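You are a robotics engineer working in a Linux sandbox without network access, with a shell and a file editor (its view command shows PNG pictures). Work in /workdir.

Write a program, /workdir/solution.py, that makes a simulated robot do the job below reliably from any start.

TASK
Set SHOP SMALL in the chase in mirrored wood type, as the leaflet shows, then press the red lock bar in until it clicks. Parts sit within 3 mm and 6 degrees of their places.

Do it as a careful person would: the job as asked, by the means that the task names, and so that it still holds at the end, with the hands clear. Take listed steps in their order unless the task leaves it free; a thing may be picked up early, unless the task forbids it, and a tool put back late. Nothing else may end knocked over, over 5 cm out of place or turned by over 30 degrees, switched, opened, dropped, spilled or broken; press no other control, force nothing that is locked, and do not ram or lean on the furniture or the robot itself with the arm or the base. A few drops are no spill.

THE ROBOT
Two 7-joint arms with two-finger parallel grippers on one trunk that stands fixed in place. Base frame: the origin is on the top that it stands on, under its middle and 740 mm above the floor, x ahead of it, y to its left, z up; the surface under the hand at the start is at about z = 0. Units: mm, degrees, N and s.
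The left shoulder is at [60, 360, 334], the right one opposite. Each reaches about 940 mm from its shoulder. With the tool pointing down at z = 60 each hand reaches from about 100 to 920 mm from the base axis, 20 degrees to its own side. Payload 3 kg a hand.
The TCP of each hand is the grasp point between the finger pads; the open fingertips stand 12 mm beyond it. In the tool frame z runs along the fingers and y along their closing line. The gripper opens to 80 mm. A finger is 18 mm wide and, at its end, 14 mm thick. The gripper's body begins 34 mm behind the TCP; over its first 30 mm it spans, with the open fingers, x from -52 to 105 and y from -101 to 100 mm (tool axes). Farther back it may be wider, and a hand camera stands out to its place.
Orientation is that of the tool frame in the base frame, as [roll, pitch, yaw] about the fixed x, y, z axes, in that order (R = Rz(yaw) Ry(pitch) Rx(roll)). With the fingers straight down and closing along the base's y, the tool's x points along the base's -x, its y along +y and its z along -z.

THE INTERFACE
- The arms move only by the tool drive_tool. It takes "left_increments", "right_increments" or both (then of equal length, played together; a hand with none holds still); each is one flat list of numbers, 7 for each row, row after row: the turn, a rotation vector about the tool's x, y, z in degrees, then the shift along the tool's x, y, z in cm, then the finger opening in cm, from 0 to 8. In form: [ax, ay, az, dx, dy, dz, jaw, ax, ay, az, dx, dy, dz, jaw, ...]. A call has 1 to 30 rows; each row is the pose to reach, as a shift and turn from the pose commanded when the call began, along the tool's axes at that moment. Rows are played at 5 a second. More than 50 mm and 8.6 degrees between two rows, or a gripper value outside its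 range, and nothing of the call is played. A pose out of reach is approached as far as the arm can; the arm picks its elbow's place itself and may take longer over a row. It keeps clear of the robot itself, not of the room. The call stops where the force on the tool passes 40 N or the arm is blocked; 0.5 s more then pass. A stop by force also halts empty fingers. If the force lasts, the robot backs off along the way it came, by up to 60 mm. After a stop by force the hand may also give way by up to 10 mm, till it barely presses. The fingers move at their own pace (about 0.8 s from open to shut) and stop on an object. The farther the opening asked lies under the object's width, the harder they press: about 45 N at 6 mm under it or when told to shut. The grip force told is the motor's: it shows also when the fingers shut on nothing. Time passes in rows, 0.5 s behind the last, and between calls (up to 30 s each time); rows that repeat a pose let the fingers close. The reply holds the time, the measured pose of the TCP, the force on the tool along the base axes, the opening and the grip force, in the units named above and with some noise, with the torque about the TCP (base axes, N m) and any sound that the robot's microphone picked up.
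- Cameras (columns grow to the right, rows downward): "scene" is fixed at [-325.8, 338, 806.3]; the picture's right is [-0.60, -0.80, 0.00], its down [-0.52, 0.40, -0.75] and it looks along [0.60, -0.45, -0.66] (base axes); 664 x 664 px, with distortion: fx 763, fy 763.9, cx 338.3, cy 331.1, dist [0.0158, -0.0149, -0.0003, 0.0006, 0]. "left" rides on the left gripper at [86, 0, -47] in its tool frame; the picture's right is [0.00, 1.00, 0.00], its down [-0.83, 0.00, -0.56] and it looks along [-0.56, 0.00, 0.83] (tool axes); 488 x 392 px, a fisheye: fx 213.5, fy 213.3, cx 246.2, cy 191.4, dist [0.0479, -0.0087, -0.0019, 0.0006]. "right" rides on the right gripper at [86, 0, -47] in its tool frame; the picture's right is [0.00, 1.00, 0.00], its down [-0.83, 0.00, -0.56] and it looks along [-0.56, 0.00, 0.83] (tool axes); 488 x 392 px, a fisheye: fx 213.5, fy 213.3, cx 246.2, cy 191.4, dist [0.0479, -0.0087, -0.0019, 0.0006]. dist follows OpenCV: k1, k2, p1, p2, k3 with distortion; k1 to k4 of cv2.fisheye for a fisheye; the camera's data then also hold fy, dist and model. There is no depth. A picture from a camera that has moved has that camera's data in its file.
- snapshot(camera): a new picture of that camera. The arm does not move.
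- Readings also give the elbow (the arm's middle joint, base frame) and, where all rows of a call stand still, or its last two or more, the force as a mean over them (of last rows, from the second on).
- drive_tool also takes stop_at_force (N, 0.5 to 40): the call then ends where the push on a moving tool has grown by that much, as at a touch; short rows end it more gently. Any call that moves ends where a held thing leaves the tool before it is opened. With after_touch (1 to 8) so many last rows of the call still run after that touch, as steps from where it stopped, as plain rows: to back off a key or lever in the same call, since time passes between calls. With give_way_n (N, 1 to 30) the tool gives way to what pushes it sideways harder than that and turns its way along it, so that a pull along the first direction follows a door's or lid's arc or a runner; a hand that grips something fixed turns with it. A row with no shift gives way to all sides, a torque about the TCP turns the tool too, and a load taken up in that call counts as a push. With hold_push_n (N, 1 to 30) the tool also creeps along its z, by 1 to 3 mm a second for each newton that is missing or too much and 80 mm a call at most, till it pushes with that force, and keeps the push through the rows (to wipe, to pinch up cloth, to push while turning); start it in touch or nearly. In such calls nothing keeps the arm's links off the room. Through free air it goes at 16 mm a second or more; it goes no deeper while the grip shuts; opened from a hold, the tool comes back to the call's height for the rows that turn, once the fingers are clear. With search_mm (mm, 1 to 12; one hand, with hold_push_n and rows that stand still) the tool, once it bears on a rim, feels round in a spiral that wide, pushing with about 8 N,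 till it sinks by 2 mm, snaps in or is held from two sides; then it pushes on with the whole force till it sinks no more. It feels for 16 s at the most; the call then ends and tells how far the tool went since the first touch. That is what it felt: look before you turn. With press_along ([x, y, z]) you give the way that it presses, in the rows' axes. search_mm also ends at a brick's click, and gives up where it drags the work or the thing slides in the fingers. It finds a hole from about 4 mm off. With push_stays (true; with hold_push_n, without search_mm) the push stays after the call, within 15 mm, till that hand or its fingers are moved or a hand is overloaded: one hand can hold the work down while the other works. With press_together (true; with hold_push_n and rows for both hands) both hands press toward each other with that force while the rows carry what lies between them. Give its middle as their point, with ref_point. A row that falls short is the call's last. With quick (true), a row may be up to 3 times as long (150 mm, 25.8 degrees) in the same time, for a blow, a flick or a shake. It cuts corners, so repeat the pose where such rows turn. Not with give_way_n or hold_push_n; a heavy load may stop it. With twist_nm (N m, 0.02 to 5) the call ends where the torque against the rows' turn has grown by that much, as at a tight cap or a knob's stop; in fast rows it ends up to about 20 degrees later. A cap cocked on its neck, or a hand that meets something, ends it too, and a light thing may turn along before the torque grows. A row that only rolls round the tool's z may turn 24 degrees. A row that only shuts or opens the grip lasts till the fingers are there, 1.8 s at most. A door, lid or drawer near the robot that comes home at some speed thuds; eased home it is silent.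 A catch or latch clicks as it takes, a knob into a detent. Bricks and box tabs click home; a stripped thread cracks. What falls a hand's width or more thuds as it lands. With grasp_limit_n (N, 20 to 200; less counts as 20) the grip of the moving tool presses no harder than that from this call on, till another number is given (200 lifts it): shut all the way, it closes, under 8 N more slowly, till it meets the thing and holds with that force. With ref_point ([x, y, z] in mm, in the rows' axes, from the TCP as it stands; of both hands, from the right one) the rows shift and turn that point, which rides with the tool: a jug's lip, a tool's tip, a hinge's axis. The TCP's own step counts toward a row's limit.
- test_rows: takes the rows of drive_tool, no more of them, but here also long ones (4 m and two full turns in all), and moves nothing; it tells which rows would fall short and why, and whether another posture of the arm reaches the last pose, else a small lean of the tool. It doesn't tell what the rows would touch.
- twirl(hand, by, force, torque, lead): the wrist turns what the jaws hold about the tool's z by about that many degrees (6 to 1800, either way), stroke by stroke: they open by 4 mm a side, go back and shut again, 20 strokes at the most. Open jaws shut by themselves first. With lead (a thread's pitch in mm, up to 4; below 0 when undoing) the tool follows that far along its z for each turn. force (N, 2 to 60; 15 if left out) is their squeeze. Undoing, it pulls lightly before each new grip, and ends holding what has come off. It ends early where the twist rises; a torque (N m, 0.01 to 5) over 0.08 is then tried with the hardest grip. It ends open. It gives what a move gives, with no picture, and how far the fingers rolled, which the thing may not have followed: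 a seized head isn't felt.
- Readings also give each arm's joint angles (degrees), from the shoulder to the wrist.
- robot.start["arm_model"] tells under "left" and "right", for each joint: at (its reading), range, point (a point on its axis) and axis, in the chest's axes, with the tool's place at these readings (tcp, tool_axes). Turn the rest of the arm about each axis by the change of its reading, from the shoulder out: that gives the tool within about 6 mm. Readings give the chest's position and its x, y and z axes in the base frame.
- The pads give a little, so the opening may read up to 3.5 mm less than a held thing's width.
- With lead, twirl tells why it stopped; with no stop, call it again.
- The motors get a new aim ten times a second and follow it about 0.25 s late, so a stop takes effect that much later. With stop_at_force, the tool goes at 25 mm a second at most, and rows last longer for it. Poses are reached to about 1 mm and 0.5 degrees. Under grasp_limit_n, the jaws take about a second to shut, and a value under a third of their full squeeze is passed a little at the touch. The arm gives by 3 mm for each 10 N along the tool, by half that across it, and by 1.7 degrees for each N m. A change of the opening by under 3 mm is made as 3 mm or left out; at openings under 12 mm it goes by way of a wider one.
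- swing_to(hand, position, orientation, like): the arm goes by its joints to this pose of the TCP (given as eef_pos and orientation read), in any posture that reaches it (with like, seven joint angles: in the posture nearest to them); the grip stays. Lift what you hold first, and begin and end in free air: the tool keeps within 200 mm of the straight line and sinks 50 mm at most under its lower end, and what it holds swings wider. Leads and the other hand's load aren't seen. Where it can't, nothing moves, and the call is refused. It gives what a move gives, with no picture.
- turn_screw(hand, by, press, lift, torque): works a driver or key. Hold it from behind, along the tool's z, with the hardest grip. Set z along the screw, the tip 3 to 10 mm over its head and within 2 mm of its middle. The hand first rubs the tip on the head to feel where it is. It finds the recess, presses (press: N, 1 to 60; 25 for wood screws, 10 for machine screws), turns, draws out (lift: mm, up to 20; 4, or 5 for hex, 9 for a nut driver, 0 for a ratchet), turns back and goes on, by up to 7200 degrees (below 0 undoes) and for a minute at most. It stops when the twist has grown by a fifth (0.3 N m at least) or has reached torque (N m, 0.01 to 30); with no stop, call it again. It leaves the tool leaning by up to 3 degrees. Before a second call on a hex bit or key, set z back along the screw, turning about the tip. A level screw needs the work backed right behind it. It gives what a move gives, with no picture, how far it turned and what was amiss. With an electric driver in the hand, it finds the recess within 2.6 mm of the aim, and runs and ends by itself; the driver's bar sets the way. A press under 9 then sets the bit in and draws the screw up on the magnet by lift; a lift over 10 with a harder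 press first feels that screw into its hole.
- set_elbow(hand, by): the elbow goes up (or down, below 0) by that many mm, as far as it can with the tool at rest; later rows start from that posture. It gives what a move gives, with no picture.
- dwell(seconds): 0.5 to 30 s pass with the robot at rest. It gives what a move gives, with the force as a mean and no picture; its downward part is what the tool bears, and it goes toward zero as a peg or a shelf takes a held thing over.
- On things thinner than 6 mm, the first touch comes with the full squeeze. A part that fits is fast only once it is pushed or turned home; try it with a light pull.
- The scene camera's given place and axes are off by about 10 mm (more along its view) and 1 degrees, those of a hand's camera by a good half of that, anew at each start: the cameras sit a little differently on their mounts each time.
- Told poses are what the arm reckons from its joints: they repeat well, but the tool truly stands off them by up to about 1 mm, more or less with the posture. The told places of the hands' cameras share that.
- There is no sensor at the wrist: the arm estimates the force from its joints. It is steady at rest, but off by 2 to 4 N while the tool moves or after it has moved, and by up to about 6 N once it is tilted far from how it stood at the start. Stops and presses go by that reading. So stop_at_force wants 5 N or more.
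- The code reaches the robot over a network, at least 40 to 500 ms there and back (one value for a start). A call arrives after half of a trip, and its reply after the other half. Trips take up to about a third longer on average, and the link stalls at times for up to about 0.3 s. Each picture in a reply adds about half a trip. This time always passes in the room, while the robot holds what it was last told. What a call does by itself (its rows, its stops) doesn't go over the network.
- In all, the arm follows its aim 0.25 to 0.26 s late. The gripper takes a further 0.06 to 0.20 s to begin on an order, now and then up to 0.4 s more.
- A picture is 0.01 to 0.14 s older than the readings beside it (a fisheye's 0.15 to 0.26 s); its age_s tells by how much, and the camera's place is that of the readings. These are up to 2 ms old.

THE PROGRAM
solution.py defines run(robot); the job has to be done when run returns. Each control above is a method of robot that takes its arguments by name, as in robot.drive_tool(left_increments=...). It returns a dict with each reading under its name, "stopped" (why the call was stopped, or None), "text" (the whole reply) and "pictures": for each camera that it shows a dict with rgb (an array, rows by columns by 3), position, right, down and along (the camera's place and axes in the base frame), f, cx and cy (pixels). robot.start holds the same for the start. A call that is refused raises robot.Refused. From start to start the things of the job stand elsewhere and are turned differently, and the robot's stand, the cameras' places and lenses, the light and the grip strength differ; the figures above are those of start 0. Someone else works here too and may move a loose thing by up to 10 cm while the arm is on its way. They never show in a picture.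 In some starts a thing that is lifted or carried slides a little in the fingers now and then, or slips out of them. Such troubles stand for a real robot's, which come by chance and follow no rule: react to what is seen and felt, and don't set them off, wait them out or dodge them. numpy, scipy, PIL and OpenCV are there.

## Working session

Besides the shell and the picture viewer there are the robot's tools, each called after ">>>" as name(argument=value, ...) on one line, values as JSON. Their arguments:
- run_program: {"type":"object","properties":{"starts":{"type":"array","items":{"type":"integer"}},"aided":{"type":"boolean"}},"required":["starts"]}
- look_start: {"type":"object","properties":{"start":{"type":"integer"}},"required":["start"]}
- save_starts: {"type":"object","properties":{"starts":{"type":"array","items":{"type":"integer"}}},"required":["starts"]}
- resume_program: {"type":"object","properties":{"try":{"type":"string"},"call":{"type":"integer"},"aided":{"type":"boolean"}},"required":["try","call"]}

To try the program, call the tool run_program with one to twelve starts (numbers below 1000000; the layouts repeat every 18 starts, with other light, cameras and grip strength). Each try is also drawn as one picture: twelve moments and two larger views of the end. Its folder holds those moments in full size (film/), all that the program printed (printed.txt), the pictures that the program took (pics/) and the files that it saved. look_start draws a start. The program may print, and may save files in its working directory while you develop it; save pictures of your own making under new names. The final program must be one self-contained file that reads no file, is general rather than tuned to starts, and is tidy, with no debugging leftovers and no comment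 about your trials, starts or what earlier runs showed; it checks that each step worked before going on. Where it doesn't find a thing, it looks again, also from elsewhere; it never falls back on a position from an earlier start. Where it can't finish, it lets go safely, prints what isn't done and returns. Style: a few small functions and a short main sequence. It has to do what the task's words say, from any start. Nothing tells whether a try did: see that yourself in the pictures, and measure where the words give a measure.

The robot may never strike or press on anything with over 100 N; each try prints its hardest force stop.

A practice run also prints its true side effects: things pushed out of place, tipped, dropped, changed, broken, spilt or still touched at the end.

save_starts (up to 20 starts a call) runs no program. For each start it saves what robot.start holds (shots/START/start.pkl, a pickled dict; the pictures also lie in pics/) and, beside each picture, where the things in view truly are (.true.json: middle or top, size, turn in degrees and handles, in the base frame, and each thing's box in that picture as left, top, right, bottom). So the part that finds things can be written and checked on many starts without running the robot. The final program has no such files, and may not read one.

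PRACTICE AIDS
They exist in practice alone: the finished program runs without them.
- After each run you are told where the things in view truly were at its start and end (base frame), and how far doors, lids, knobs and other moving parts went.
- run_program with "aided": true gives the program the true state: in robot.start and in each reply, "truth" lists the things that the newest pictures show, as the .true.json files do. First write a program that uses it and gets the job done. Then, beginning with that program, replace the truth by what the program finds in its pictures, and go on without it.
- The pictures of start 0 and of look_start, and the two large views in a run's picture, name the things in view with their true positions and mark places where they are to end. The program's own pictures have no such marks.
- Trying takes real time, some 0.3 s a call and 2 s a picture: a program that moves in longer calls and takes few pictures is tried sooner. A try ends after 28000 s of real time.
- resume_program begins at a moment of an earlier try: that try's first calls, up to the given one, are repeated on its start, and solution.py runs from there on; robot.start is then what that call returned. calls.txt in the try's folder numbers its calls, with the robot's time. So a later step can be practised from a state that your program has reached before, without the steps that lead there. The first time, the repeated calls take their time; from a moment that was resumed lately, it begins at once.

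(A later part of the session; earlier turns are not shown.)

```bash
cd /workdir/dev; cat p2_vision.py
```

```text
# ------------------------------------------------------------------ seeing

class View:
    """A hand camera's picture, scaled so that the bench's colour is (1, 1, 1)."""

    def __init__(self, picture, arm, blinds):
        rgb = picture['rgb'].astype(np.float32)
        pixels = rgb[:int(0.7 * len(rgb))].reshape(-1, 3)
        red, green, blue = pixels.T
        wood = (red > 50) & (blue < 0.72 * red) & (green > 0.62 * red) & (green < 0.95 * red)
        self.image = rgb / np.median(pixels[wood] if wood.any() else pixels + 1, axis=0)
        axes = np.column_stack([picture['right'], picture['down'], picture['along']])
        self.told = frame(picture['position'], Rotation.from_matrix(axes))
        self.lens, self.arm, self.tool = picture, arm, arm.tool
        self.blinds = placed(arm.tool, fingers(arm.width) + PALM[:1], 1.5) + blinds

    @property
    def camera(self):
        return self.told @ self.arm.mount

    def project(self, points, nudge=np.eye(4)):
        camera, lens = self.camera @ nudge, self.lens
        p = (points - camera[:3, 3]) @ camera[:3, :3]
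        radius = norm(p[..., :2], axis=-1, keepdims=True) + 1e-9
        angle = np.arctan2(radius, p[..., 2:])
        bent = angle * np.polyval([*lens['dist'][3::-1], 1], np.minimum(angle, 1.3) ** 2)
        return p[..., :2] / radius * bent * (lens['f'], lens['fy']) + (lens['cx'], lens['cy'])

    def shows(self, points, blinds=()):
        size = np.array(self.image.shape[1::-1])
        off_centre = self.project(points) - size / 2
        inside = (abs(off_centre) < size / 2 - 4).all(-1) & (norm(off_centre, axis=-1) < size[0] / 2 - 10)
        inside[inside] = ~hidden(self.camera[:3, 3], points[inside], [*self.blinds, *blinds])
        return inside

    def colours(self, pixels):
        return cv2.remap(self.image, pixels.astype(np.float32), None, cv2.INTER_CUBIC)


def find_edges(view, model, T, span, blinds):
    """Match the model's silhouette with the picture, searching span pixels to each side.

    Returns the model points in view, the pixels found (NaN where none) and the outward directions.
    """
    points = carried(T, model[:, :3])
    one, other = model[:, 3:6] @ T[:3, :3].T, model[:, 6:9] @ T[:3, :3].T
    to_eye = unit(view.camera[:3, 3] - points)
    facing = np.array([(one * to_eye).sum(1), (other * to_eye).sum(1)])
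    use = (facing.max(0) > 0.1) & (facing.min(0) < 0) & view.shows(points, blinds)
    if not use.any():
        return np.zeros((0, 3)), np.zeros((0, 2)), np.zeros((0, 2))
    points, one, other, model = points[use], one[use], other[use], model[use]
    pixels = view.project(points)
    out = unit(view.project(points + np.cross(one, other)) - pixels)[:, ::-1] * (1, -1)
    out *= np.sign(((view.project(points + one + other) - pixels) * out).sum(1))[:, None]
    steps = np.arange(-span - 1, span + 1.1, 0.5)
    profile = (view.colours(pixels[:, None] + out[:, None] * steps[:, None]) * model[:, None, 9:]).sum(2)
    fall, steps = profile[:, :-4] - profile[:, 4:], steps[2:-2]
    best = (fall * (1 - 0.4 * (steps / span) ** 2)).argmax(1).clip(1, len(steps) - 2)
    before, peak, after = (fall[np.arange(len(fall)), best + i] for i in (-1, 0, 1))
    shift = steps[best] + 0.25 * (before - after) / np.minimum(before - 2 * peak + after, -1e-6)
    shift[(peak < 0.04) | (abs(shift - steps[best]) > 0.75)] = np.nan
    return model[:, :3], pixels + out * shift[:, None], out


def fit(model, views, T, leeway, spans=(5, 3, 2, 2), blinds=(), pivot=None):
    """Refine a pose by its outline; return it and the share of the outline that the pictures bear out.

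    leeway tells how far it may plausibly be off along and about the axes of pivot (its own if none).
    """
    pivot = T if pivot is None else pivot
    models = [model(view) if callable(model) else model for view in views]
    prior, change = np.diag(1 / np.square(leeway)), np.zeros(6)

    def posed(x):
        return pivot @ pose(*x) @ inv(pivot) @ T

    def misfit(x):
        return np.concatenate([((view.project(carried(posed(x), points)) - pixels) * out).sum(1)
                               for view, (points, pixels, out) in zip(views, matches)])

    for span in spans:
        matches = [find_edges(view, m, posed(change), span, blinds) for view, m in zip(views, models)]
        error = misfit(change)
        found = np.isfinite(error)
        if found.sum() < 10:
            return T, 0.0
        slope = np.column_stack([(misfit(change + 0.01 * e) - error)[found] / 0.01 for e in np.eye(6)])
        step = np.zeros(6)
        for _ in range(6):
            weighted = slope.T / (1 + ((error[found] + slope @ step) / (0.2 * span)) ** 2) / (0.4 * span) ** 2
            step = -np.linalg.solve(weighted @ slope + prior, weighted @ error[found] + prior @ change)
        change += step
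    return posed(change), np.mean(abs(np.nan_to_num(misfit(change), nan=99)) < 0.4 * spans[-1])


def best_fit(fits):
    return max(fits, key=lambda f: f[1], default=(None, 0))


def ramp(value, low, high):
    return np.clip((value - low) / (high - low), 0, 1)


def shades(view, points):
    """How much a grid of points looks like each of the things, from 0 to 1."""
    red, green, blue = np.moveaxis(view.colours(view.project(points)), -1, 0)
    redness = (red - 1.2 * green + 0.2 * blue) / (abs(red + green) + 0.1)
    reddish = ramp(redness, 0.05, 0.15)
    blur = norm(points - view.camera[:3, 3], axis=-1) / 1500    # hue blurs with range
    neutral = ramp(blue - 0.85 * red + blur, 0.1, 0.18)
    return {'black': np.maximum(ramp(red, 0.65, 0.25) * neutral, ramp(red, 0.25, 0.15)) * (1 - reddish),
            'brown': ramp(redness, 0.03, 0.1), 'red': reddish, 'bright red': ramp(redness, 0.3, 0.38),
            'white': ramp(np.minimum(blue, 2.5 * red), 1.1, 1.4),
            'bench': (abs(redness) < 0.07) & (abs(blue - green) < 0.25 * green) & (green > 0.4)}


class Plan:
    """A view as it lies on a level plane, seen from above."""

    def __init__(self, view, height, scale, reach, blinds=()):
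        self.eye, self.scale = view.camera[:3, 3], scale
        steps = np.arange(-reach, reach, scale)
        x, y = np.meshgrid(self.eye[0] + steps, self.eye[1] + steps)
        self.points = np.dstack([x, y, np.full(x.shape, height)])
        coarse = view.shows(self.eye + (self.points[::3, ::3] - self.eye) / (1 - height / self.eye[2]), blinds)
        self.seen = np.kron(coarse, np.ones((3, 3), bool))[:len(x), :len(x)]
        self.shades = {name: shade * self.seen for name, shade in shades(view, self.points).items()}

    def blobs(self, colour, least, most, on_bench=0.0, level=0.5):
        """The patches of a colour whose area is in a range and that are wholly in view, as masks."""
        count, labels, stats, _ = cv2.connectedComponentsWithStats(np.uint8(self.shades[colour] > level))
        for i in range(1, count):
            if least < stats[i, cv2.CC_STAT_AREA] * self.scale ** 2 < most:
                mask = cv2.dilate(np.uint8(labels == i), np.ones((5, 5))) > 0
                around = cv2.dilate(np.uint8(mask), np.ones((13, 13))) > mask
                if self.seen[mask].mean() > 0.97 and self.shades['bench'][around].mean() >= on_bench:
                    yield mask

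    def match(self, colour, mask, points, turns):
        """Of several poses of a cloud, the one that looks most like a blob: the likeness and its pose there."""
        spots, weights = self.points[mask], self.shades[colour][mask]
        middle = weights @ spots / weights.sum()
        slant = (self.eye - middle)[:2] / (self.eye - middle)[2]
        turned = carried(turns, points)
        flat = turned[..., :2] - (turned[..., 2:] - middle[2]) * slant
        centres = flat.mean(1)
        cells = np.rint((flat - centres[:, None] + (middle - spots[0])[:2]) / self.scale).astype(int)
        own = np.rint((spots - spots[0])[:, :2] / self.scale).astype(int)
        low = min(cells.min(), own.min())
        sheets = np.zeros((len(turns), *[max(cells.max(), own.max()) - low + 1] * 2), bool)
        sheets[np.arange(len(turns))[:, None], cells[..., 0] - low, cells[..., 1] - low] = True
        likeness = sheets[:, own[:, 0] - low, own[:, 1] - low] @ weights / np.sqrt(sheets.sum((1, 2))) / norm(weights)
        best = likeness.argmax()
        return likeness[best], pose(*(middle[:2] - centres[best])) @ turns[best]


def headings(step, whole=360):
    return np.array([pose(rz=a) for a in np.arange(0, whole, step)])


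def fit_chase(view, T):
    """The chase's pose as a view shows it, from a rough guess, and its support."""
    return best_fit(fit(CHASE_EDGES, [view], T @ pose(x, y), (10, 10, 15, 1, 1, 4), (9, 7, 5, 3, 2, 2))
                    for x in (-13, 0, 13) for y in (-13, 0, 13))


def find_chase(views):
    """The chase's rough pose, from the view that shows it best; None if none does."""
    matches = []
    for view in views:
        plan = Plan(view, RIM, 4.0, 520)
        matches += [(*plan.match('black', mask, CHASE_CLOUD, headings(4, 180)), view)
                    for level in (0.5, 0.65, 0.8, 0.9) for mask in plan.blobs('black', 5000, 16000, 0, level)]
    likeliest = sorted(matches, key=lambda m: -m[0])[:6]
    T, support = best_fit(fit_chase(view, T @ pose(rz=turn)) for likeness, T, view in likeliest for turn in (0, 180)
                          if likeness > 0.5)
    return pose(*T[:2, 3], rz=heading(T)) if support > 0.6 else None


def calibrate(arm, fits, chase):
    """Work out how an arm's camera sits from the chase's poses as its views show them; return the chase's true pose."""
    points = CHASE_EDGES[::15, :3]
    seen = [(view, view.project(carried(T, points))) for view, T, support in fits
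            if support > 0.6 and view.shows(carried(T, points)).mean() > 0.7]

    def misfits(x):
        moved, nudge = carried(chase @ pose(x[0], x[1], rz=x[2]), points), inv(arm.mount) @ pose(*x[3:])
        return np.array([(view.project(moved, nudge) - pixels).ravel() for view, pixels in seen])

    while seen:
        x = least_squares(lambda x: np.r_[x[3:] / (6, 6, 12, 0.7, 0.7, 0.7), misfits(x).ravel()],
                          np.zeros(9), loss='soft_l1').x
        errors = misfits(x).std(axis=1)
        if errors.max() < 1.5:
            arm.mount = pose(*x[3:])
            return chase @ pose(x[0], x[1], rz=x[2])
        del seen[errors.argmax()]
    raise Setback(f"the {arm.side} camera can't be checked against the chase")


def lower_edge(view):
    """Where in a view there is most likely a straight edge as long as the leaflet's, white behind it."""
    plan = Plan(view, 0, 5.0, 700)
    shade = np.float32(2 * plan.shades['white'] - plan.seen)
    x, y = np.meshgrid(*[np.arange(-250, 251, 5.0)] * 2)
    matches = []
    for turn in headings(3):
        along, back = x * turn[0, 0] + y * turn[1, 0], x * turn[0, 1] + y * turn[1, 1]
        sheet = (abs(along) < 210) & (back > 0) & (back < 15)
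        around = (abs(along) < 245) & (back > -20) & (back < 15) & ~sheet
        score = cv2.filter2D(shade, -1, sheet / sheet.sum() - around / around.sum())
        score[(plan.points - plan.eye) @ turn[:3, 1] < 0] = 0
        matches.append((score.max(), pose(*plan.points.reshape(-1, 3)[score.argmax()]) @ turn))
    return max(matches, key=lambda m: m[0])[1]


def fit_leaflet(views, T):
    """The leaflet's pose, from a guess, and by how many points the views bear it out."""
    sheet, support = fit(LEAFLET_EDGES, views, T @ SHEET, (10, 10, 0.1, 0.1, 0.1, 3), (12, 8, 6, 5), pivot=T)
    shown = sum(view.shows(carried(sheet, LEAFLET_EDGES[:, :3])).sum() for view in views)
    return sheet @ inv(SHEET), (support - 0.35) * shown


def find_leaflet(views):
    """The leaflet's pose; None if the views don't agree on one."""
    T, points = best_fit(fit_leaflet(views, lower_edge(view)) for view in views)
    return T if points > 15 else None


@dataclass(eq=False)
class Part:
    name: str
    pose: np.ndarray
    doubt: float = 0      # about from how far it was seen, more if aslant or in part; 0 if seen from all sides
    support: float = 1    # how much of its outline was seen

    @property
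    def kind(self):
        return KINDS[self.name]

    @property
    def middle(self):
        return (self.pose @ (0, 0, self.kind.size[2] / 2, 1))[:3]

    @property
    def foot(self):
        return carried(self.pose, self.kind.skin)[:, 2].min()

    @property
    def flat(self):
        """The pose that it has once it lies flat on the bench."""
        rest = RESTS[rest_of(self.pose)]
        return pose(*self.middle[:2], rz=heading(self.pose @ inv(rest))) @ self.kind.resting(rest)

    @property
    def tumbled(self):
        """Whether it is a letter that shows its wood rather than its face."""
        return self.kind.colour == 'black' and rest_of(self.pose) > 0

    @property
    def wood(self):
        """In its own frame, what may hide a tumbled letter's face."""
        return [box(self.kind.skin.min(0), (*self.kind.size[:2] / 2, SHOULDER))] * self.tumbled

    def boxes(self, margin=0):
        return placed(self.pose, self.kind.boxes, margin)

    def edges(self, view):
        """Its edges, but for those that a view shows behind or against the part itself."""
        kind, eye = self.kind, (inv(self.pose) @ view.camera)[:3, 3]
        if self.tumbled:
            face = kind.edges[~hidden(eye, kind.edges[:, :3], self.wood)]
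            return np.vstack([face, top_face(kind.body(PALE), self.pose[2, :3])])
        beside = kind.edges[:, :3] + 1.5 * (kind.edges[:, 3:6] + kind.edges[:, 6:9])
        return kind.edges[~hidden(eye, 2 * beside - eye, kind.boxes if self.name == 'bar' else [])]

    def filling(self, view, blinds):
        """For points of its coloured bulk: how much a view shows that colour there; NaN where it can't."""
        points = carried(self.pose, self.kind.cloud[::len(self.kind.cloud) // 100])
        shown = view.shows(points, [*blinds, *placed(self.pose, self.wood)])
        return np.where(shown, shades(view, points[None])[self.kind.colour][0], np.nan)


def rests(kind):
    """The ways in which a part may lie on the bench, each at all headings."""
    upright = headings(7.5, 180 if kind.either_way else 360)
    return [upright] if kind.colour == 'black' else [upright, headings(7.5) @ kind.resting(pose(rx=90))]


def refit(part, view, blinds, leeway=(5, 5, 0.1, 0.3, 0.3, 8)):
    """A part as a view shows it, starting from where it is thought to be."""
    pivot = pose(*part.middle, rz=heading(part.pose))
    if part.name == 'bar':
        leeway = np.maximum(leeway, (0, 0, 0, 4, 0, 0))    # it rocks on its side
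    T, support = fit(part.edges, [view], part.pose, leeway, blinds=blinds, pivot=pivot)
    T = pose(z=part.foot - Part(part.name, T).foot) @ T
    filling, sight = Part(part.name, T).filling(view, blinds), view.camera[:3, 3] - part.middle
    support *= ramp(np.nansum(filling) / max(1, np.isfinite(filling).sum()), 0.2, 0.45)
    return Part(part.name, T, sight @ sight / sight[2] + 400 * (1 - support) + 1000 * np.isnan(filling).mean(), support)


def find_parts(view, blinds):
    """The loose parts in a view."""
    plan = Plan(view, 20, 1.5, min(520, 1.7 * view.camera[2, 3]), blinds)
    blobs = [('black', mask) for mask in plan.blobs('black', 120, 1300, 0.2)]
    blobs += [('red' if plan.shades['bright red'][mask].mean() > 0.15 else 'brown', mask)
              for mask in plan.blobs('brown', 600, 7000, 0.2)]
    parts = []
    for colour, mask in blobs:
        guesses = [(*plan.match(colour, mask, kind.cloud, turns), name)
                   for name, kind in KINDS.items() if kind.colour == colour for turns in rests(kind)]
        best = max(likeness for likeness, _, _ in guesses)
        fits = [(likeness, refit(Part(name, T), view, blinds)) for likeness, T, name in guesses
                if likeness > max(0.72, best - 0.07)]
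        if fits:
            part = max(fits, key=lambda f: f[0] + 0.3 * f[1].support + 0.03 * f[1].pose[2, 2])[1]
            if part.support > 0.45:
                parts.append(part)
    return parts


GRID = np.arange(-128, 128) * 1.5    # round the place where a lost part is looked for


def guesses_at(name, views, place, taken):
    """Poses near a place, in any rest and on top of anything, in which a part's top face fits the views' edges."""
    kind, (x, y) = KINDS[name], np.meshgrid(place[0] + GRID, place[1] + GRID)

    @cache
    def slopes(colour, height):
        total = 0
        for view in views:
            shade = view.colours(view.project(np.dstack([x, y, np.full(x.shape, height)]))) @ colour
            down_y, down_x = np.gradient(-cv2.GaussianBlur(shade, (0, 0), 1.0))
            total += (down_x + 1j * down_y) / (np.hypot(down_x, down_y) + 0.02)
        return fft2(np.complex64(total))

    for rest in map(kind.resting, RESTS[:5 if kind.colour == 'brown' else 6]):
        face = top_face(kind.body(PALE) if Part(name, rest).tumbled else kind.edges, rest[2, :3])
        level = np.median(carried(rest, face[:, :3])[:, 2])
        face = face[abs(carried(rest, face[:, :3])[:, 2] - level) < 6]
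        heights = 3 * (round(level / 3) + np.arange(11))
        turns, best, which = headings(7.5) @ rest, np.zeros(x.shape), np.zeros((*x.shape, 2), int)
        for i, turn in enumerate(turns):
            column, row = np.rint(carried(turn, face[:, :3])[:, :2].T / 1.5).astype(int)
            kernel = np.zeros(x.shape, np.complex64)
            kernel[row, column] = unit(face[:, 3:6] + face[:, 6:9]) @ turn[:3, :3].T @ (1, 1j, 0)
            kernel = fft2(kernel).conj()
            for height in heights:
                score = ifft2(slopes(tuple(face[0, 9:]), height) * kernel).real
                which[score > best], best = (i, height), np.maximum(best, score)
        found = 0
        while found < kind.size.max() / 14 and best.any():
            at = np.unravel_index(best.argmax(), best.shape)
            (i, height), best[np.hypot(x - x[at], y - y[at]) < 15] = which[at], 0
            guess = Part(name, pose(x[at], y[at], height - level) @ turns[i])
            if distance(guess.middle[None], taken) > 3:
                found += 1
                yield guess
                yield Part(name, pose(*guess.middle, rz=180) @ pose(*-guess.middle) @ guess.pose)


def settle(part, views, blinds):
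    """A part as several views show it, at any height and tilt, and by how many points they bear it out."""
    T, support = fit(part.edges, views, part.pose, (4, 4, 4, 12, 12, 8), (6, 4, 3, 2, 2), blinds, pose(*part.middle))
    part = Part(part.name, T, 0, support)
    edge = [(support - 0.5) * len(find_edges(view, part.edges(view), T, 2, blinds)[0]) for view in views]
    filling = np.nansum([part.filling(view, blinds) - (0.25 if part.tumbled else 0.6) for view in views])
    wood = np.mean([shades(view, carried(T, part.kind.skin * 0.6)[None])['bench'] for view in views])
    plausible = support > 0.6 and sum(edge) - max(edge) > 15 and (part.kind.colour != 'black' or wood > 0.25)
    return part, plausible * (sum(edge) + filling + 8 * min(0, part.foot + 1))


def find_lost(name, views, place, known, blinds):
    """A part that lies near a place in any way, beside the known parts; None if the views bear out none."""
    taken = [b for part in known for b in part.boxes()]
    fits = [settle(guess, views, blinds + taken) for guess in guesses_at(name, views, place, taken)]
    part, points = best_fit((part, points - 0.1 * norm(part.middle[:2] - place[:2])) for part, points in fits
                            if distance(part.middle[None], taken) > 3)
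    return part if points > 35 else None
```

```bash
cd /workdir/dev; cat p3_arm.py; cat t_pic.py; cat t_cams.py
```

```text
# ------------------------------------------------------------------ the arms

DOWN = pose(ry=180)
LIFT = 40    # how far a hand hovers above where it grips or lets go
PARK = np.array([-45.0, -35, 0, 125, 0, 90, -45])    # joint angles with the hand up and out to the side
TUCKED = (-65, 0, 165, 0, 80)    # the middle joints' angles with the hand drawn in, to pass the camera mast
PALM = [box((-24, -101, -100), (24, 101, -34)), box((-52, -45, -85), (-24, 45, -42)),
        box((24, -18, -85), (105, 18, -55)), box((66, -18, -55), (92, 18, -34))]
PALM_POINTS = outline(placed(np.eye(4), PALM, 3), 35)
# The robot keeps these points of a hand 105 mm from the posts in its bases.
GUARDED = outline(placed(np.eye(4), PALM[::2], 4) + PALM[1:2] + placed(np.eye(4), PALM[3:], -3), 30)
BASE = [box((-155, -95, 0), (12, 95, 20)), box((-135, -70, 0), (29, 70, 140)), box((-58, -58, 140), (58, 58, 390)),
        *[box((0, -29, 0), (70, 29, 140), pose(rz=turn)) for turn in (-45, 0, 45)]]
MAST = [box((-48, -48, 0), (48, 48, 100)), box((-112, -30, 95), (78, 30, 128)),
        box((-25, -25, 0), (25, 25, 900), pose(z=110, ry=-18))]


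def fingers(opening):
    """Tips and shanks, in the tool frame."""
    inner = opening / 2
    finger = [box((-9, inner, -9), (9, inner + 14.5, 12)), box((-11, inner, -36), (11, inner + 26, -9))]
    return finger + placed(pose(rz=180), finger)


@cache
def hand_points(opening):
    return np.vstack([PALM_POINTS, outline(fingers(opening)[::2], 9.5), outline(fingers(opening)[1::2], 30)])


def raised(T, by=LIFT):
    return pose(z=by) @ T


def between(start, goal):
    """Postures on a straight line of the joints."""
    return np.linspace(start, goal, int(abs(goal - start).max() / 3) + 3)


class Arm:
    def __init__(self, robot, side):
        self.robot, self.side, self.out = robot, side, 1 if side == 'left' else -1
        model, chest = robot.start['arm_model'][side], robot.start['chest position']
        self.zero, self.axes = np.array(model['at']), unit(np.array(model['axis']))
        self.pivots = np.add(model['point'], chest)
        self.low, self.high = (np.array(model['range']) + (4, -4)).T
        self.zero_tool = frame(np.add(model['tcp'], chest), Rotation.from_matrix(np.transpose(model['tool_axes'])))
        self.shoulder = self.pivots[0]
        self.base = placed(pose(*self.shoulder[:2]), BASE)
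        self.posts = [box((x, y, 0), (x, y, 90)) for x, y, _ in (self.shoulder, self.shoulder * (1, -1, 1))]
        self.mount = np.eye(4)    # how the camera truly sits, against its told place
        self.jaw, self.parked, self.clicked = 80, False, False
        self.note(robot.start)

    def note(self, reply):
        self.tool = frame(reply[f'{self.side}_eef_pos'],
                          Rotation.from_euler('xyz', reply[f'{self.side}_orientation'], degrees=True))
        self.joints = np.array(reply[f'{self.side}_joint angles'])
        self.width = reply[f'{self.side}_grip_width']
        self.clicked |= any(sound in str(reply.get('heard')) for sound in ('snap', 'click'))
        return reply

    def drive(self, poses=(), jaw=None, step=25, rest=0, **options):
        """Go in straight lines through poses, at most step mm a row, and rest there for some rows."""
        self.jaw = self.jaw if jaw is None else jaw
        path = [self.tool]
        for target in poses:
            start, way = path[-1], offset(inv(path[-1]) @ target)
            count = int(max(norm(way[:3]) / step, norm(way[3:]) / min(step, 8))) + 1
            path += [start @ pose(*way * (i + 1) / count) for i in range(count)]
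        path = path[1:] + path[-1:] * rest
        for first in range(0, len(path), 30):
            rows = [offset(inv(self.tool) @ T) for T in path[first:first + 30]]
            flat = [float(v) for row in rows for v in (*row[3:], *row[:3] / 10, self.jaw / 10)]
            reply = self.note(self.robot.drive_tool(**{f'{self.side}_increments': flat}, **options))
            if reply['stopped']:
                return reply
        if apart(self.tool, path[-1])[0] > 8:
            raise Setback(f"the {self.side} hand fell short")
        return reply

    def swing(self, joints, stride):
        """Go to a posture on a straight line of the joints, in legs so short that the arm keeps to it."""
        self.parked = False
        count = int(abs((joints - self.joints) * (1, 1, 1, 1, 1, 1, 0.4)).max() / stride) + 1
        for stop in np.linspace(self.joints, joints, count + 1)[1:]:
            way = self.chain(np.linspace(self.joints, stop, 8))[0][1:]
            turn = Rotation.from_matrix(way[-1, :3, :3]).as_euler('xyz', degrees=True)
            try:
                reply = self.note(self.robot.swing_to(hand=self.side, position=way[-1, :3, 3].tolist(),
                                                      orientation=turn.tolist(), like=stop.tolist()))
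            except self.robot.Refused:
                reply = self.drive(way)
            if reply['stopped'] or not near(self.tool, way[-1], 5):
                raise Setback(f"the {self.side} arm didn't arrive: {reply['stopped']}")

    def chain(self, joints):
        """For postures: the tool's poses, and the points and axes of the joints."""
        T, pivots, axes = np.eye(4)[None].repeat(len(joints), 0), [], []
        for angles, pivot, axis in zip((joints - self.zero).T, self.pivots, self.axes):
            pivots.append(T[:, :3, :3] @ pivot + T[:, :3, 3])
            axes.append(T[:, :3, :3] @ axis)
            link = np.eye(4)[None].repeat(len(joints), 0)
            link[:, :3, :3] = Rotation.from_rotvec(np.outer(angles, axis), degrees=True).as_matrix()
            link[:, :3, 3] = pivot - link[:, :3, :3] @ pivot
            T = T @ link
        return T @ self.zero_tool, np.stack(pivots, 1), np.stack(axes, 1)

    def solve(self, targets, joints, rounds=25):
        """Postures for tool poses, each from a first guess, and whether they reach."""
        step = np.zeros_like(joints)
        for _ in range(rounds):
            tools, pivots, axes = self.chain(joints)
            turn = Rotation.from_matrix(targets[:, :3, :3] @ tools[:, :3, :3].swapaxes(1, 2)).as_rotvec()
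            error = np.hstack([targets[:, :3, 3] - tools[:, :3, 3], 200 * turn])
            stuck = ((joints <= self.low) & (step <= 0)) | ((joints >= self.high) & (step >= 0))
            ease = np.where(stuck, 0.02, (1, 1, 0.4, 1, 1, 1, 1))
            J = np.concatenate([np.cross(axes, tools[:, None, :3, 3] - pivots), 200 * axes], 2) * ease[..., None]
            damped = J.swapaxes(1, 2) @ J + 30 * np.eye(6)
            step = np.degrees(J @ np.linalg.solve(damped, error[..., None]))[..., 0] * ease
            joints = np.clip(joints + step / np.maximum(1, abs(step).max(1, keepdims=True) / 25), self.low, self.high)
        return joints, norm(error, axis=1) < 0.5

    def links(self, joints):
        """For postures: the tool's poses, and balls that cover the arm from the upper arm on, with their radii."""
        tools, pivots, axes = self.chain(joints)
        elbow, wrist, flange, back = pivots[:, 3], pivots[:, 4], pivots[:, 6], -tools[:, :3, 2]
        balls = [0.4 * pivots[:, 0] + 0.6 * elbow, elbow, (2 * elbow + wrist) / 3, (elbow + 2 * wrist) / 3,
                 wrist + 55 * axes[:, 5], wrist - 55 * axes[:, 5], flange + 107 * back, flange + 30 * back]
        return tools, np.stack(balls, 1), np.array([80, 100, 70, 75, 62, 62, 58, 58])

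    def boxes(self, joints):
        """The room that this arm takes up in a posture."""
        tools, balls, radii = self.links(joints[None])
        shoulder = box((-58, -130, -75), (58, 130, 60), pose(*self.shoulder, rz=-self.out * joints[0]))
        return [*self.base, shoulder, *placed(tools[0], PALM + fingers(80)),
                *[box(ball - 0.9 * r, ball + 0.9 * r) for ball, r in zip(balls[0], radii)]]

    def room(self, tools, points, obstacles):
        """For tool poses: the least gap between points that ride with the tool and obstacles, or the arms' bases."""
        return np.minimum(distance(carried(tools, points), [*obstacles, *placed(np.eye(4), self.base, 8)]).min(1),
                          distance(carried(tools, GUARDED), self.posts).min(1) - 105)

    def clearance(self, joints, points, tall, low=()):
        """For postures: the least gap to tall and low obstacles. The points ride with the tool."""
        tools, balls, radii = self.links(joints)
        return np.min([self.room(tools, points, [*tall, *low]),
                       (distance(balls, [*tall, *low[:1], slab(25)]) - radii).min(1),
                       (distance(balls[:, 4:], self.base) - radii[4:]).min(1)], axis=0)

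    def postures(self, targets, tall, lift=LIFT):
        """For tool poses: the easiest posture a lift above each, to reach it from, and its cost (inf if none)."""
        shapes = np.array([(*shape, roll) for roll in (-135, 45) for shape in
                           [(0, 20, 0, 130, 0, 30), (-30, 15, 10, 163, -115, 0), (30, 15, -10, 163, 115, 0)]], float)
        targets = np.repeat(targets, len(shapes), axis=0)
        guesses = np.resize(shapes, (len(targets), 7))
        reach = targets[:, :2, 3] - self.shoulder[:2]
        guesses[:, 0] -= self.out * np.degrees(np.arctan2(reach[:, 1], reach[:, 0]))
        lower, reached = self.solve(targets, guesses)
        upper, hovers = self.solve(raised(targets, lift), lower, 8)
        good = reached & hovers & (abs(upper - lower).max(1) < 30) & (abs(lower[:, 2]) < 80) & (lower[:, 3] > 35)
        cost = np.where(good, 0, np.inf)
        for joints in (lower[good], upper[good]) if good.any() else ():
            gap = self.clearance(joints, PALM_POINTS, tall)
            slack = np.minimum(joints - self.low, self.high - joints)
            cost[good] += (np.where(gap > 0, np.exp(-abs(gap) / 8), np.inf) + np.exp(-slack / 5).sum(1)
                           + (joints[:, 2] / 70) ** 2 + (joints[:, 4] / 120) ** 2 + np.exp((35 - joints[:, 3]) / 12))
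        best = cost.reshape(-1, len(shapes)).argmin(1) + np.arange(0, len(cost), len(shapes))
        return upper[best], cost[best]

    def height(self, joints):
        return self.chain(joints)[0][:, 2, 3]

    def detour(self, start, goal, clearance):
        """The postures to swing through on a short and low way to a goal posture; None if none is clear."""
        allowed = min(2, *clearance(np.array([start, goal])) - 1)
        asides = [(0, 0, z) for z in (10, 25, 60, 140, 280)] + [(-170, 0, 60)] + \
                 [T[:3, 0] * reach + (0, 0, 35) for reach, step in ((60, 90), (113, 45)) for T in headings(step)]
        guesses = np.repeat(np.linspace(start, goal, 5), len(asides), axis=0)
        targets = self.chain(guesses)[0]
        targets[:, 2, 3] = np.repeat(np.linspace(*targets[[0, -1], 2, 3], 5), len(asides))
        targets[:, :3, 3] += np.tile(asides, (5, 1))
        stops = self.solve(targets, guesses, 15)[0]
        stops = np.vstack([start, goal, stops[clearance(stops) > 2]])
        costs, tried = norm(stops[:, None] - stops, axis=2) + 15 + 0.3 * self.height(stops), set()
        while len(tried) < 400:
            before, path = dijkstra(costs, indices=0, return_predecessors=True)[1], [1]
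            if before[1] < 0:
                break
            while path[0]:
                path.insert(0, before[path[0]])
            legs = set(zip(path, path[1:]))
            if legs <= tried:
                return list(stops[path[1:]])
            for a, b in legs - tried:
                steps = between(stops[a], stops[b])
                heights = self.height(steps)
                costs[a, b] += heights.max() - heights[[0, -1]].max()
                costs[a, b] *= clearance(steps).min() >= allowed
            tried |= legs
        return None

    def route(self, start, goal, points, tall, low):
        """The postures to swing through on a clear way, if need be with the hand drawn in."""
        for stops in ([start, goal], [start, *[np.r_[end[0], TUCKED, end[6]] for end in (start, goal)], goal]):
            ways = [self.detour(a, b, lambda joints: self.clearance(joints, points, tall, low))
                    for a, b in zip(stops, stops[1:])]
            if None not in ways:
                return sum(ways, [])
        raise Setback(f'the {self.side} arm finds no clear way')


exec(open('/workdir/dev/t_near.py').read().split("for seed in")[0].replace("exec(open('/workdir/dev/t_mock.py').read().split(\"if __name__\")[0])","exec(open('/workdir/dev/t_mock.py').read().split('stats={}')[0])"))
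from PIL import Image
CAM=frame((86,0,-47),Rotation.from_matrix(np.column_stack([(0,1,0),(-.83,0,-.56),(-.56,0,.83)])))
def pic(b,f):
    j=json.load(open(f+'.json')); j['rgb']=np.array(Image.open(f+'.png').convert('RGB'))
    a=b.arms[f.endswith('right')]; a.width=80
    a.tool=frame(j['position'],Rotation.from_matrix(np.column_stack([j['right'],j['down'],j['along']])))@inv(CAM)
    return View(j,a,MAST+a.base+b.other(a).boxes(PARK))
if __name__=='__main__':
  b=fresh(11)
  for f in sorted(glob.glob('/workdir/runs/038_start83/pics/*.png')):
    n=int(os.path.basename(f)[:3]) if os.path.basename(f)[:3].isdigit() else 0
    if n==0 or (60<n<585): continue
    v=pic(b,f[:-4]); sees=v.shows(np.array([[20,191,20.]]),b.blinds())[0]
    if v.camera[2,3]<230 and not sees: continue
    P=[p for p in find_parts(v,b.blinds()) if norm(p.middle[:2]-(20,191))<40 or norm(p.middle-b.chase[:3,3])>480]
    print(os.path.basename(f),v.camera[:3,3].round(),'sees' if sees else '',[show(p) for p in P])
import sys, json, glob, os, numpy as np
d=sys.argv[1]; a,b=int(sys.argv[2]),int(sys.argv[3])
for f in sorted(glob.glob(d+'/pics/*.json')):
    n=os.path.basename(f)[:-5]
    if not a<=int(n[:3])<=b: continue
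    j=json.load(open(f)); p=np.array(j['position']); al=np.array(j['along'])
    hit=p-al*p[2]/al[2]
    print(n, p.round().astype(int), '->', hit[:2].round().astype(int), end=' | ')
```

```bash
cd /workdir/dev; cat p1_geometry.py
```

```text
"""Set SHOP SMALL in the chase in mirrored wood type and press the lock bar home.

The hand cameras find the chase, the leaflet and the parts by fitting their outlines.
Each part is gripped from above, measured against the chase while it hangs over it, lowered
with room to spare and slid home. A part that can't be gripped that way is first laid out anew.
Units are mm, degrees and N; poses are 4 x 4 matrices in the base frame.
"""
import itertools
from contextlib import suppress
from dataclasses import dataclass, replace
from functools import cache

import cv2
import numpy as np
from numpy.linalg import inv, norm
from scipy.fft import fft2, ifft2
from scipy.optimize import least_squares
from scipy.sparse.csgraph import dijkstra
from scipy.spatial.transform import Rotation


class Setback(Exception):
    """A step didn't work; looking and trying again may help."""


# ------------------------------------------------------------------ geometry

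def pose(x=0, y=0, z=0, rx=0, ry=0, rz=0):
    """A shift and a rotation vector as a matrix."""
    return frame((x, y, z), Rotation.from_rotvec([rx, ry, rz], degrees=True))


def frame(place, rotation):
    T = np.eye(4)
    T[:3, :3], T[:3, 3] = rotation.as_matrix(), place
    return T


def offset(T):
    """The shift and the rotation vector of a pose."""
    return np.r_[T[:3, 3], Rotation.from_matrix(T[:3, :3]).as_rotvec(degrees=True)]


def apart(A, B):
    """Distance and angle between two poses."""
    step = offset(inv(A) @ B)
    return norm(step[:3]), norm(step[3:])


def near(A, B, mm=15, degrees=10):
    shift, turn = apart(A, B)
    return shift < mm and turn < degrees


def heading(T):
    return np.degrees(np.arctan2(T[1, 0], T[0, 0]))


def carried(T, points):
    return points @ np.swapaxes(T[..., :3, :3], -1, -2) + T[..., None, :3, 3]


def unit(v):
    return v / (norm(v, axis=-1, keepdims=True) + 1e-9)


def box(low, high, within=np.eye(4)):
    return within @ pose(*np.add(low, high) / 2), np.subtract(high, low) / 2


def slab(height):
    return box((-2000, -2000, -500), (2000, 2000, height))


def placed(T, boxes, margin=0):
    return [(T @ middle, half + margin) for middle, half in boxes]


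def outline(boxes, spacing):
    """Points on the faces of boxes."""
    points = []
    for middle, half in boxes:
        steps = [np.linspace(-1, 1, int(np.ceil(2 * h / spacing)) + 1) for h in half]
        grid = np.array(list(itertools.product(*steps)))
        points.append(carried(middle, grid[abs(grid).max(1) == 1] * half))
    return np.vstack(points)


def distance(points, boxes):
    """Signed distance from each point to the nearest box."""
    least = np.full(points.shape[:-1], np.inf)
    for middle, half in boxes:
        d = abs((points - middle[:3, 3]) @ middle[:3, :3]) - half
        least = np.minimum(least, norm(np.maximum(d, 0), axis=-1) + np.minimum(d.max(-1), 0))
    return least


def hidden(eye, points, boxes):
    """Whether a box stands between the eye and each point."""
    hit = np.zeros(points.shape[:-1], bool)
    for middle, half in boxes:
        start, ray = (eye - middle[:3, 3]) @ middle[:3, :3], (points - eye) @ middle[:3, :3] + 1e-9
        a, b = (-half - start) / ray, (half - start) / ray
        enter, leave = np.minimum(a, b).max(-1), np.maximum(a, b).min(-1)
        hit |= (enter < leave) & (leave > 0) & (enter < 0.99)
    return hit


# ------------------------------------------------------------------ the things of the job

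# Colour weights that are high on a thing and low around it, in a picture where the bench is (1, 1, 1).
DARK, PALE, RED, WHITE, WOOD = (-0.5, -0.5, 0), (0.3, 0.4, 0.3), (1, -1, 0), (0, 0, 0.6), (1, 0, -0.6)

SHOULDER = 19.7    # the height of a letter's wood, on which its black face stands

# The ways in which a part may lie: upright, on its sides, on its ends and upside down.
RESTS = [np.eye(4), pose(ry=90), pose(ry=-90), pose(rx=90), pose(rx=-90), pose(ry=180)]


def rectangle(x, y, middle=0):
    return [(-x, middle - y), (x, middle - y), (x, middle + y), (-x, middle + y)]


def rest_of(T):
    """The number of the rest that is nearest to a pose."""
    return int(np.argmax([rest[2, :3] @ T[2, :3] for rest in RESTS]))


def edges(colour, layers, spacing=2):
    """Samples along the edges of a solid that is given as (height, polygon) layers.

    A row holds a point, the normals of the two faces that meet there, and the colour weights.
    """
    rings = np.array([[(x, y, z) for x, y in polygon] for z, polygon in layers], float)
    ahead = np.roll(rings, -1, axis=1)
    sides = unit(np.cross((ahead - rings)[:-1], rings[1:] - rings[:-1]))
    cap = np.tile([0, 0, 1.0], (1, rings.shape[1], 1))
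    faces = np.concatenate([-cap, sides, cap])
    lines = [(rings, ahead, faces[:-1], faces[1:]), (rings[:-1], rings[1:], np.roll(sides, 1, axis=1), sides)]
    rows = []
    for group in lines:
        for a, b, one, other in zip(*(g.reshape(-1, 3) for g in group)):
            count = int(norm(b - a) / spacing)
            rows += [[*(a + (b - a) * (i + 1) / count), *one, *other, *colour] for i in range(count - 1)]
    return np.array(rows)


def top_face(model, up):
    """Those edge samples that lie round the faces that look up, made to count as seen from any side."""
    rows = np.vstack([model, model[:, np.r_[:3, 6:9, 3:6, 9:12]]])
    rows = rows[rows[:, 3:6] @ up > 0.7]
    rows[:, 6:9] = 0.01 * rows[:, 6:9] - rows[:, 3:6]
    return rows


def prism(polygon, bottom, top):
    return [(bottom, polygon), (top, polygon)]


def cloud(solids, spacing):
    """Points that fill solids; a polygon that lies inside another is a hole."""
    points = []
    for z in np.arange(0.5, max(s[-1][0] for s in solids), max(spacing, 1.5)):
        sheet = np.zeros((401, 401), np.uint8)
        polygons = [np.int32(np.array(s[-1][1]) / spacing * 16 + 3200) for s in solids if s[0][0] <= z <= s[-1][0]]
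        cv2.fillPoly(sheet, polygons, 1, shift=4)
        y, x = np.nonzero(sheet)
        points.append(np.column_stack([(x - 200) * spacing, (y - 200) * spacing, np.full(len(x), z)]))
    return np.vstack(points)


class Kind:
    """What a part looks like and how it is held. Its frame is at the middle of its foot, z up."""

    def __init__(self, colour, solids, boxes, either_way, grip, holds):
        self.colour, self.boxes, self.either_way = colour, boxes, either_way
        self.edges = np.vstack([edges(DARK if colour == 'black' else RED, s) for s in solids])
        self.cloud = cloud(solids, 1.0 if colour == 'black' else 1.5)
        self.skin = outline(boxes, 22)
        self.size = np.ptp(self.skin, axis=0)
        self.grip = grip      # TCP height and width, for setting it in the chase
        self.holds = holds    # point, closing axis and width, for laying it out anew

    def body(self, colour):
        """The edges of the wood under a letter's face."""
        return edges(colour, prism(rectangle(*self.size[:2] / 2), 0, SHOULDER), 1.5)

    def resting(self, turn):
        """Its pose on the bench at the origin, turned in this way."""
        skin = carried(turn, self.skin)
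        return pose(*-(skin.min(0) + skin.max(0))[:2] / 2, -skin[:, 2].min()) @ turn

    def next_rests(self, rest):
        """The rests that are a quarter turn about a closing line nearer to upright than this one."""
        direct = [i for i, R in enumerate(RESTS) for _, axis, _ in self.holds
                  if abs(np.cross(R[2, :3], (0, 0, 1))[axis]) > 0.5]
        return [] if rest == 0 else [0] if rest in direct else sorted(set(direct))


def type_holds(width, height):
    """The holds of a piece as long as the type: across each of its axes, at its middle or near an end."""
    return [((x, 0, height / 2), 1, 42) for x in (0, 2 - width / 2, width / 2 - 2)] + \
           [((0, y, height / 2), axis, size) for axis, size in ((0, width), (2, height - 1)) for y in (0, -16, 16)]


def letter(width, either_way, *strokes):
    return Kind('black', [prism(s, SHOULDER, 23) for s in strokes], [box((-width / 2, -21, 0), (width / 2, 21, 23))],
                either_way, (23.5, 42), type_holds(width, 23))


def spacer(x, y, grip, holds):
    return Kind('brown', [prism(rectangle(x, y), 0, 17)], [box((-x, -y, 0), (x, y, 18))], True, grip, holds)


def twice(half):
    """A polygon from its half, by a half turn."""
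    return half + [(-x, -y) for x, y in half]


def mirrored(half):
    """A polygon from its right half."""
    return half + [(-x, y) for x, y in reversed(half) if x]


KINDS = {
    'S': letter(24, True, twice([(-5, -19), (5, -19), (10.5, -13.5), (10.5, -7.5), (4.5, -7.5), (4.5, -13),
                                 (-4.5, -13), (-4.5, -3), (5, -3), (10.5, 2.5), (10.5, 13.5)])),
    'H': letter(28, True, twice([(-12.5, -19), (-6.5, -19), (-6.5, -3), (6.5, -3), (6.5, -19), (12.5, -19)])),
    'O': letter(26, True, twice([(-6, -19), (6, -19), (11.5, -13.5), (11.5, 13.5)]), rectangle(5.5, 13)[::-1]),
    'P': letter(22, False, [(3.5, -19), (9.5, -19), (9.5, 19), (-4, 19), (-9.5, 13.5), (-9.5, 1), (-4, -4.5),
                            (3.5, -4.5)], rectangle(3.5, 5.75, 7.25)[::-1]),
    'M': letter(35, False, mirrored([(0, -9.5), (10, 7), (10, -19), (16, -19), (16, 19), (9.5, 19), (0, 3)])),
    'A': letter(31, False, mirrored([(5, -9), (7.8, -19), (14, -19), (4.8, 19)]), [(-3, -3), (0, 9), (3, -3)]),
    'L': letter(20, False, [(-8.5, -19), (8.5, -19), (8.5, 19), (2.5, 19), (2.5, -13), (-8.5, -13)]),
    'block': spacer(15, 21, (23.5, 42), type_holds(30, 18)),
    'strip': spacer(65, 5, (19, 10), [((x, 0, 9), 1, 10) for x in (0, -50, 50)] +
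                    [((x, 0, 9), 2, 18) for x in (0, -50, 50)]),
    'bar': Kind('red', [[(0.2, rectangle(63, 6.7)), (6, rectangle(65.2, 9.7)), (14.7, rectangle(65.2, 9.7))],
                        prism(rectangle(24.5, 5.4), 14.7, 35.7)],
                [box((-63, -8, 0), (63, 8, 7)), box((-65, -10, 7), (65, 10, 15)), box((-25, -6, 15), (25, 6, 36))],
                True, (37.5, 12), [((0, 0, 28), 0, 50), ((-48, 0, 7.5), 2, 15), ((48, 0, 7.5), 2, 15)]),
}

# The chase's frame is on the bench under the middle of its opening, y away from the lock bar.
BED, RIM, HALF_WIDTH, HALF_DEPTH = 6.0, 16.0, 65.6, 57.6
OUTSIDE, OPENING, LABEL = rectangle(83.6, 75.6), rectangle(HALF_WIDTH, HALF_DEPTH), rectangle(45.1, 6.7, -66.5)
CHASE_EDGES = np.vstack([edges(DARK, prism(OUTSIDE, BED, RIM), 6), edges(DARK, prism(OPENING[::-1], BED, RIM), 6),
                         edges(RED, prism(LABEL, RIM, RIM + 0.1), 4),
                         edges(RED, prism(rectangle(59.9, 3.7, -47.2), BED, BED + 0.1), 4)])
CHASE_CLOUD = cloud([prism(p, RIM - 4, RIM) for p in (OUTSIDE, OPENING, LABEL)], 3.0)
CHASE_WALLS = [box((-84, y, 0), (84, y + 18.4, RIM)) for y in (-76, HALF_DEPTH)] + \
              [box((x, -76, 0), (x + 18.4, 76, RIM)) for x in (-84, HALF_WIDTH)]
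CHASE_PLATE = [box((-100, -93, 0), (100, 93, BED)), box((-120, -12, 0), (120, 12, BED))]

# The leaflet's frame is under the middle of its lower edge, y away from the reader.
SHEET = pose(rx=63)
LEAFLET_EDGES = edges(WHITE, prism(rectangle(210, 148.5, 148.5), -0.1, 0), 12)
LEAFLET_BOXES = [box((-210, 0, -6), (210, 297, 0), SHEET), box((-210, 0, 0), (210, 193, 4)),
                 box((-160, 100, 0), (160, 193, 200))]
```

```bash
cd /workdir/dev; python t_cams.py ../runs/041_start100 0 560; echo; ls ../runs/041_start100/film; sed -n 300,380p ../runs/041_start100/calls.txt | tr '\n' ';'
```

```text
000_left [424 188 310] -> [635 188] | 000_right [ 392 -240  329] -> [ 616 -240] | 000_scene [ 53 675 789] -> [382 108] | 007_left [334 249 357] -> [577 249] | 012_left [486 221 358] -> [245 221] | 019_right [ 334 -249  357] -> [ 577 -251] | 024_right [ 486 -221  357] -> [ 244 -222] | 029_right [378 101 167] -> [379 -13] | 034_right [276   1 167] -> [390   0] | 038_right [ 377 -101  167] -> [377  12] | 046_left [379 101 168] -> [380 -12] | 049_left [279   0 168] -> [393   0] | 054_left [ 382 -101  167] -> [381  12] | 059_left [284   1 111] -> [255 -68] | 069_left [417  33 110] -> [416 -43] | 081_left [417  33 118] -> [417 -47] | 084_left [528 177 111] -> [466 133] | 094_left [417  59 111] -> [417 -16] | 105_left [417  60 117] -> [417 -20] | 115_right [307 207 105] -> [239 229] | 123_right [290 119 106] -> [240 169] | 130_right [169 120 111] -> [222 173] | 140_right [416 -87 110] -> [416 -12] | 150_right [417 -87 116] -> [417  -9] | 153_right [ 421 -124  110] -> [ 496 -114] | 161_right [415 -63 111] -> [416  12] | 171_right [416 -62 118] -> [416  16] | 174_right [ 415 -249  111] -> [ 410 -174] | 183_right [416 -37 111] -> [416  39] | 193_right [416 -35 118] -> [416  44] | 203_left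 [ 327 -218  107] -> [ 381 -266] | 213_left [360  87 106] -> [360  14] | 221_left [361  86 111] -> [360  11] | 225_left [261   0 113] -> [338   0] | 233_left [261   0 113] -> [339   0] | 241_right [284 145 111] -> [342 193] | 250_right [ 345 -139  110] -> [345 -64] | 258_right [ 345 -140  118] -> [346 -61] | 265_left [478 296 111] -> [464 370] | 275_left [346  63 111] -> [346 -13] | 283_left [344  63 117] -> [346 -15] | 286_left [264 -76 110] -> [196 -45] | 295_left [346  96 111] -> [346  20] | 303_left [346  96 116] -> [346  17] | 311_right [277 243  71] -> [183 297] | 320_right [350 152  72] -> [350 262] | 326_right [436 269 111] -> [361 269] | 335_right [346 -52 111] -> [345  23] | 343_right [345 -51 117] -> [346  27] | 350_right [181 405 161] -> [136 426] | 357_left [180 413 163] -> [132 432] | 361_left [170 392 159] -> [118 384] | 372_left [345 234 318] -> [194 386] | 377_left [344 554 318] -> [191 401] | 383_left [345 234 317] -> [192 387] | 388_left [345 553 318] -> [191 401] | 392_left [335 250 358] -> [577 249] | 397_left [486 221 357] -> [243 220] | 401_left [364 479 248] -> [532 479] | 405_left [466 480 248] -> [298 480] | 409_left [244  59 248] -> [412  60] | 413_left [385  61 267] -> [205  60] | 418_left [402 164 247] -> [402 332] | 422_left [400 336 247] -> [400 167] | 426_left [246 161 337] -> [ 17 162] | 431_left [640 416 367] -> [638 165] | 435_left [640 244 367] -> [641 492] | 442_right [ 334 -249  358] -> [ 577 -249] | 446_right [ 486 -222  357] -> [ 243 -221] | 450_right [ 364 -480  248] -> [ 531 -479] | 454_right [ 466 -482  247] -> [ 298 -481] | 458_right [244 -59 248] -> [412 -60] | 463_right [386 -61 267] -> [204 -62] | 467_right [ 400 -164  248] -> [ 402 -332] | 471_right [ 399 -336  247] -> [ 400 -168] | 475_right [ 246 -160  337] -> [  16 -162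] | 480_right [ 640 -416  367] -> [ 638 -167] | 485_right [ 641 -244  367] -> [ 642 -494] | 493_right [224 316 168] -> [338 316] | 497_right [309 229 167] -> [309 342] | 500_right [396 314 167] -> [282 314] | 504_right [310 401 168] -> [310 286] | 509_right [377 386 317] -> [162 384] | 512_right [377 386 317] -> [162 385] | 519_left [328 679 111] -> [328 603] | 522_left [242 592 168] -> [356 593] | 525_left [329 507 167] -> [329 620] | 530_left [414 593 168] -> [302 594] | 534_left [328 680 167] -> [327 565] | 539_left [326 526 317] -> [111 525] | 546_left [ 99 611 167] -> [100 496] | 
00_0s.png
01_45s.png
02_105s.png
03_151s.png
04_236s.png
05_334s.png
06_521s.png
07_722s.png
08_896s.png
09_1048s.png
10_1292s.png
11_1463s.png
300 535.6 s drive_tool;301 535.7 s snapshot;302 543.9 s swing_to;303 545.7 s swing_to;304 547.8 s drive_tool;305 548.9 s drive_tool;306 549.0 s snapshot;307 556.9 s swing_to;308 559.5 s swing_to;309 562.1 s swing_to;310 569.1 s drive_tool;311 570.1 s drive_tool;312 570.3 s snapshot;313 577.5 s swing_to;314 578.5 s drive_tool;315 578.6 s snapshot;316 580.1 s drive_tool;317 583.3 s drive_tool;318 585.5 s drive_tool;319 587.5 s drive_tool;320 589.0 s drive_tool;321 590.4 s drive_tool;322 591.9 s drive_tool;323 595.2 s swing_to;324 597.9 s swing_to;325 599.7 s drive_tool;326 599.8 s snapshot;327 602.2 s swing_to;328 604.3 s swing_to;329 606.3 s swing_to;330 607.3 s drive_tool;331 607.4 s snapshot;332 615.6 s swing_to;333 617.6 s swing_to;334 619.6 s swing_to;335 620.6 s drive_tool;336 620.7 s snapshot;337 623.1 s swing_to;338 625.2 s swing_to;339 627.2 s swing_to;340 628.2 s drive_tool;341 628.3 s snapshot;342 637.2 s swing_to;343 640.4 s swing_to;344 641.4 s drive_tool;345 641.5 s snapshot;346 645.0 s swing_to;347 647.9 s swing_to;348 648.9 s drive_tool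;349 649.0 s snapshot;350 652.0 s swing_to;351 654.5 s swing_to;352 655.5 s drive_tool;353 655.6 s snapshot;354 659.0 s swing_to;355 661.9 s swing_to;356 662.9 s drive_tool;357 663.0 s snapshot;358 667.3 s swing_to;359 671.0 s swing_to;360 672.0 s drive_tool;361 672.1 s snapshot;362 675.6 s swing_to;363 678.4 s swing_to;364 679.4 s drive_tool;365 679.6 s snapshot;366 683.7 s swing_to;367 687.2 s swing_to;368 688.2 s drive_tool;369 688.3 s snapshot;370 691.6 s swing_to;371 694.4 s swing_to;372 695.5 s drive_tool;373 695.6 s snapshot;374 698.1 s swing_to;375 700.2 s swing_to;376 701.2 s drive_tool;377 701.3 s snapshot;378 703.9 s swing_to;379 705.7 s swing_to;380 707.6 s swing_to;
```

```bash
cd /workdir/runs/041_start100/pics; python -c "
from PIL import Image
fs=['012_left','343_right','350_right','357_left','361_left','372_left','377_left','405_left','509_right']
W,H=488,392
im=Image.new('RGB',(3*W,3*H))
for i,f in enumerate(fs): im.paste(Image.open(f+'.png').convert('RGB'),((i%3)*W,(i//3)*H))
im.save('/tmp/m100.png')"; ls | grep png | sed -n 45,70p | tr '\n' ' '; sed -n 255,303p ../calls.txt | tr '\n' ';'
```

```text
311_right.png 320_right.png 326_right.png 335_right.png 343_right.png 350_right.png 357_left.png 361_left.png 372_left.png 377_left.png 383_left.png 388_left.png 392_left.png 397_left.png 401_left.png 405_left.png 409_left.png 413_left.png 418_left.png 422_left.png 426_left.png 431_left.png 435_left.png 442_right.png 446_right.png 450_right.png 255 448.0 s drive_tool;256 448.1 s snapshot;257 449.7 s drive_tool;258 452.5 s drive_tool;259 455.3 s drive_tool;260 456.8 s drive_tool;261 458.4 s drive_tool;262 459.9 s drive_tool;263 462.0 s drive_tool;264 462.1 s snapshot;265 469.2 s swing_to;266 471.6 s swing_to;267 474.6 s swing_to;268 477.2 s swing_to;269 479.5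 s swing_to;270 480.5 s drive_tool;271 480.7 s snapshot;272 485.2 s drive_tool;273 488.4 s drive_tool;274 490.3 s drive_tool;275 491.7 s drive_tool;276 493.2 s swing_to;277 494.5 s swing_to;278 495.5 s drive_tool;279 495.6 s snapshot;280 499.9 s drive_tool;281 501.6 s drive_tool;282 503.0 s drive_tool;283 506.1 s swing_to;284 508.2 s drive_tool;285 508.3 s snapshot;286 510.1 s drive_tool;287 513.3 s drive_tool;288 515.1 s drive_tool;289 516.6 s drive_tool;290 518.5 s swing_to;291 520.3 s swing_to;292 521.3 s drive_tool;293 521.5 s snapshot;294 523.0 s drive_tool;295 525.8 s drive_tool;296 529.3 s drive_tool;297 530.6 s drive_tool;298 532.2 s drive_tool;299 533.6 s drive_tool;300 535.6 s drive_tool;301 535.7 s snapshot;302 543.9 s swing_to;303 545.7 s swing_to;
```

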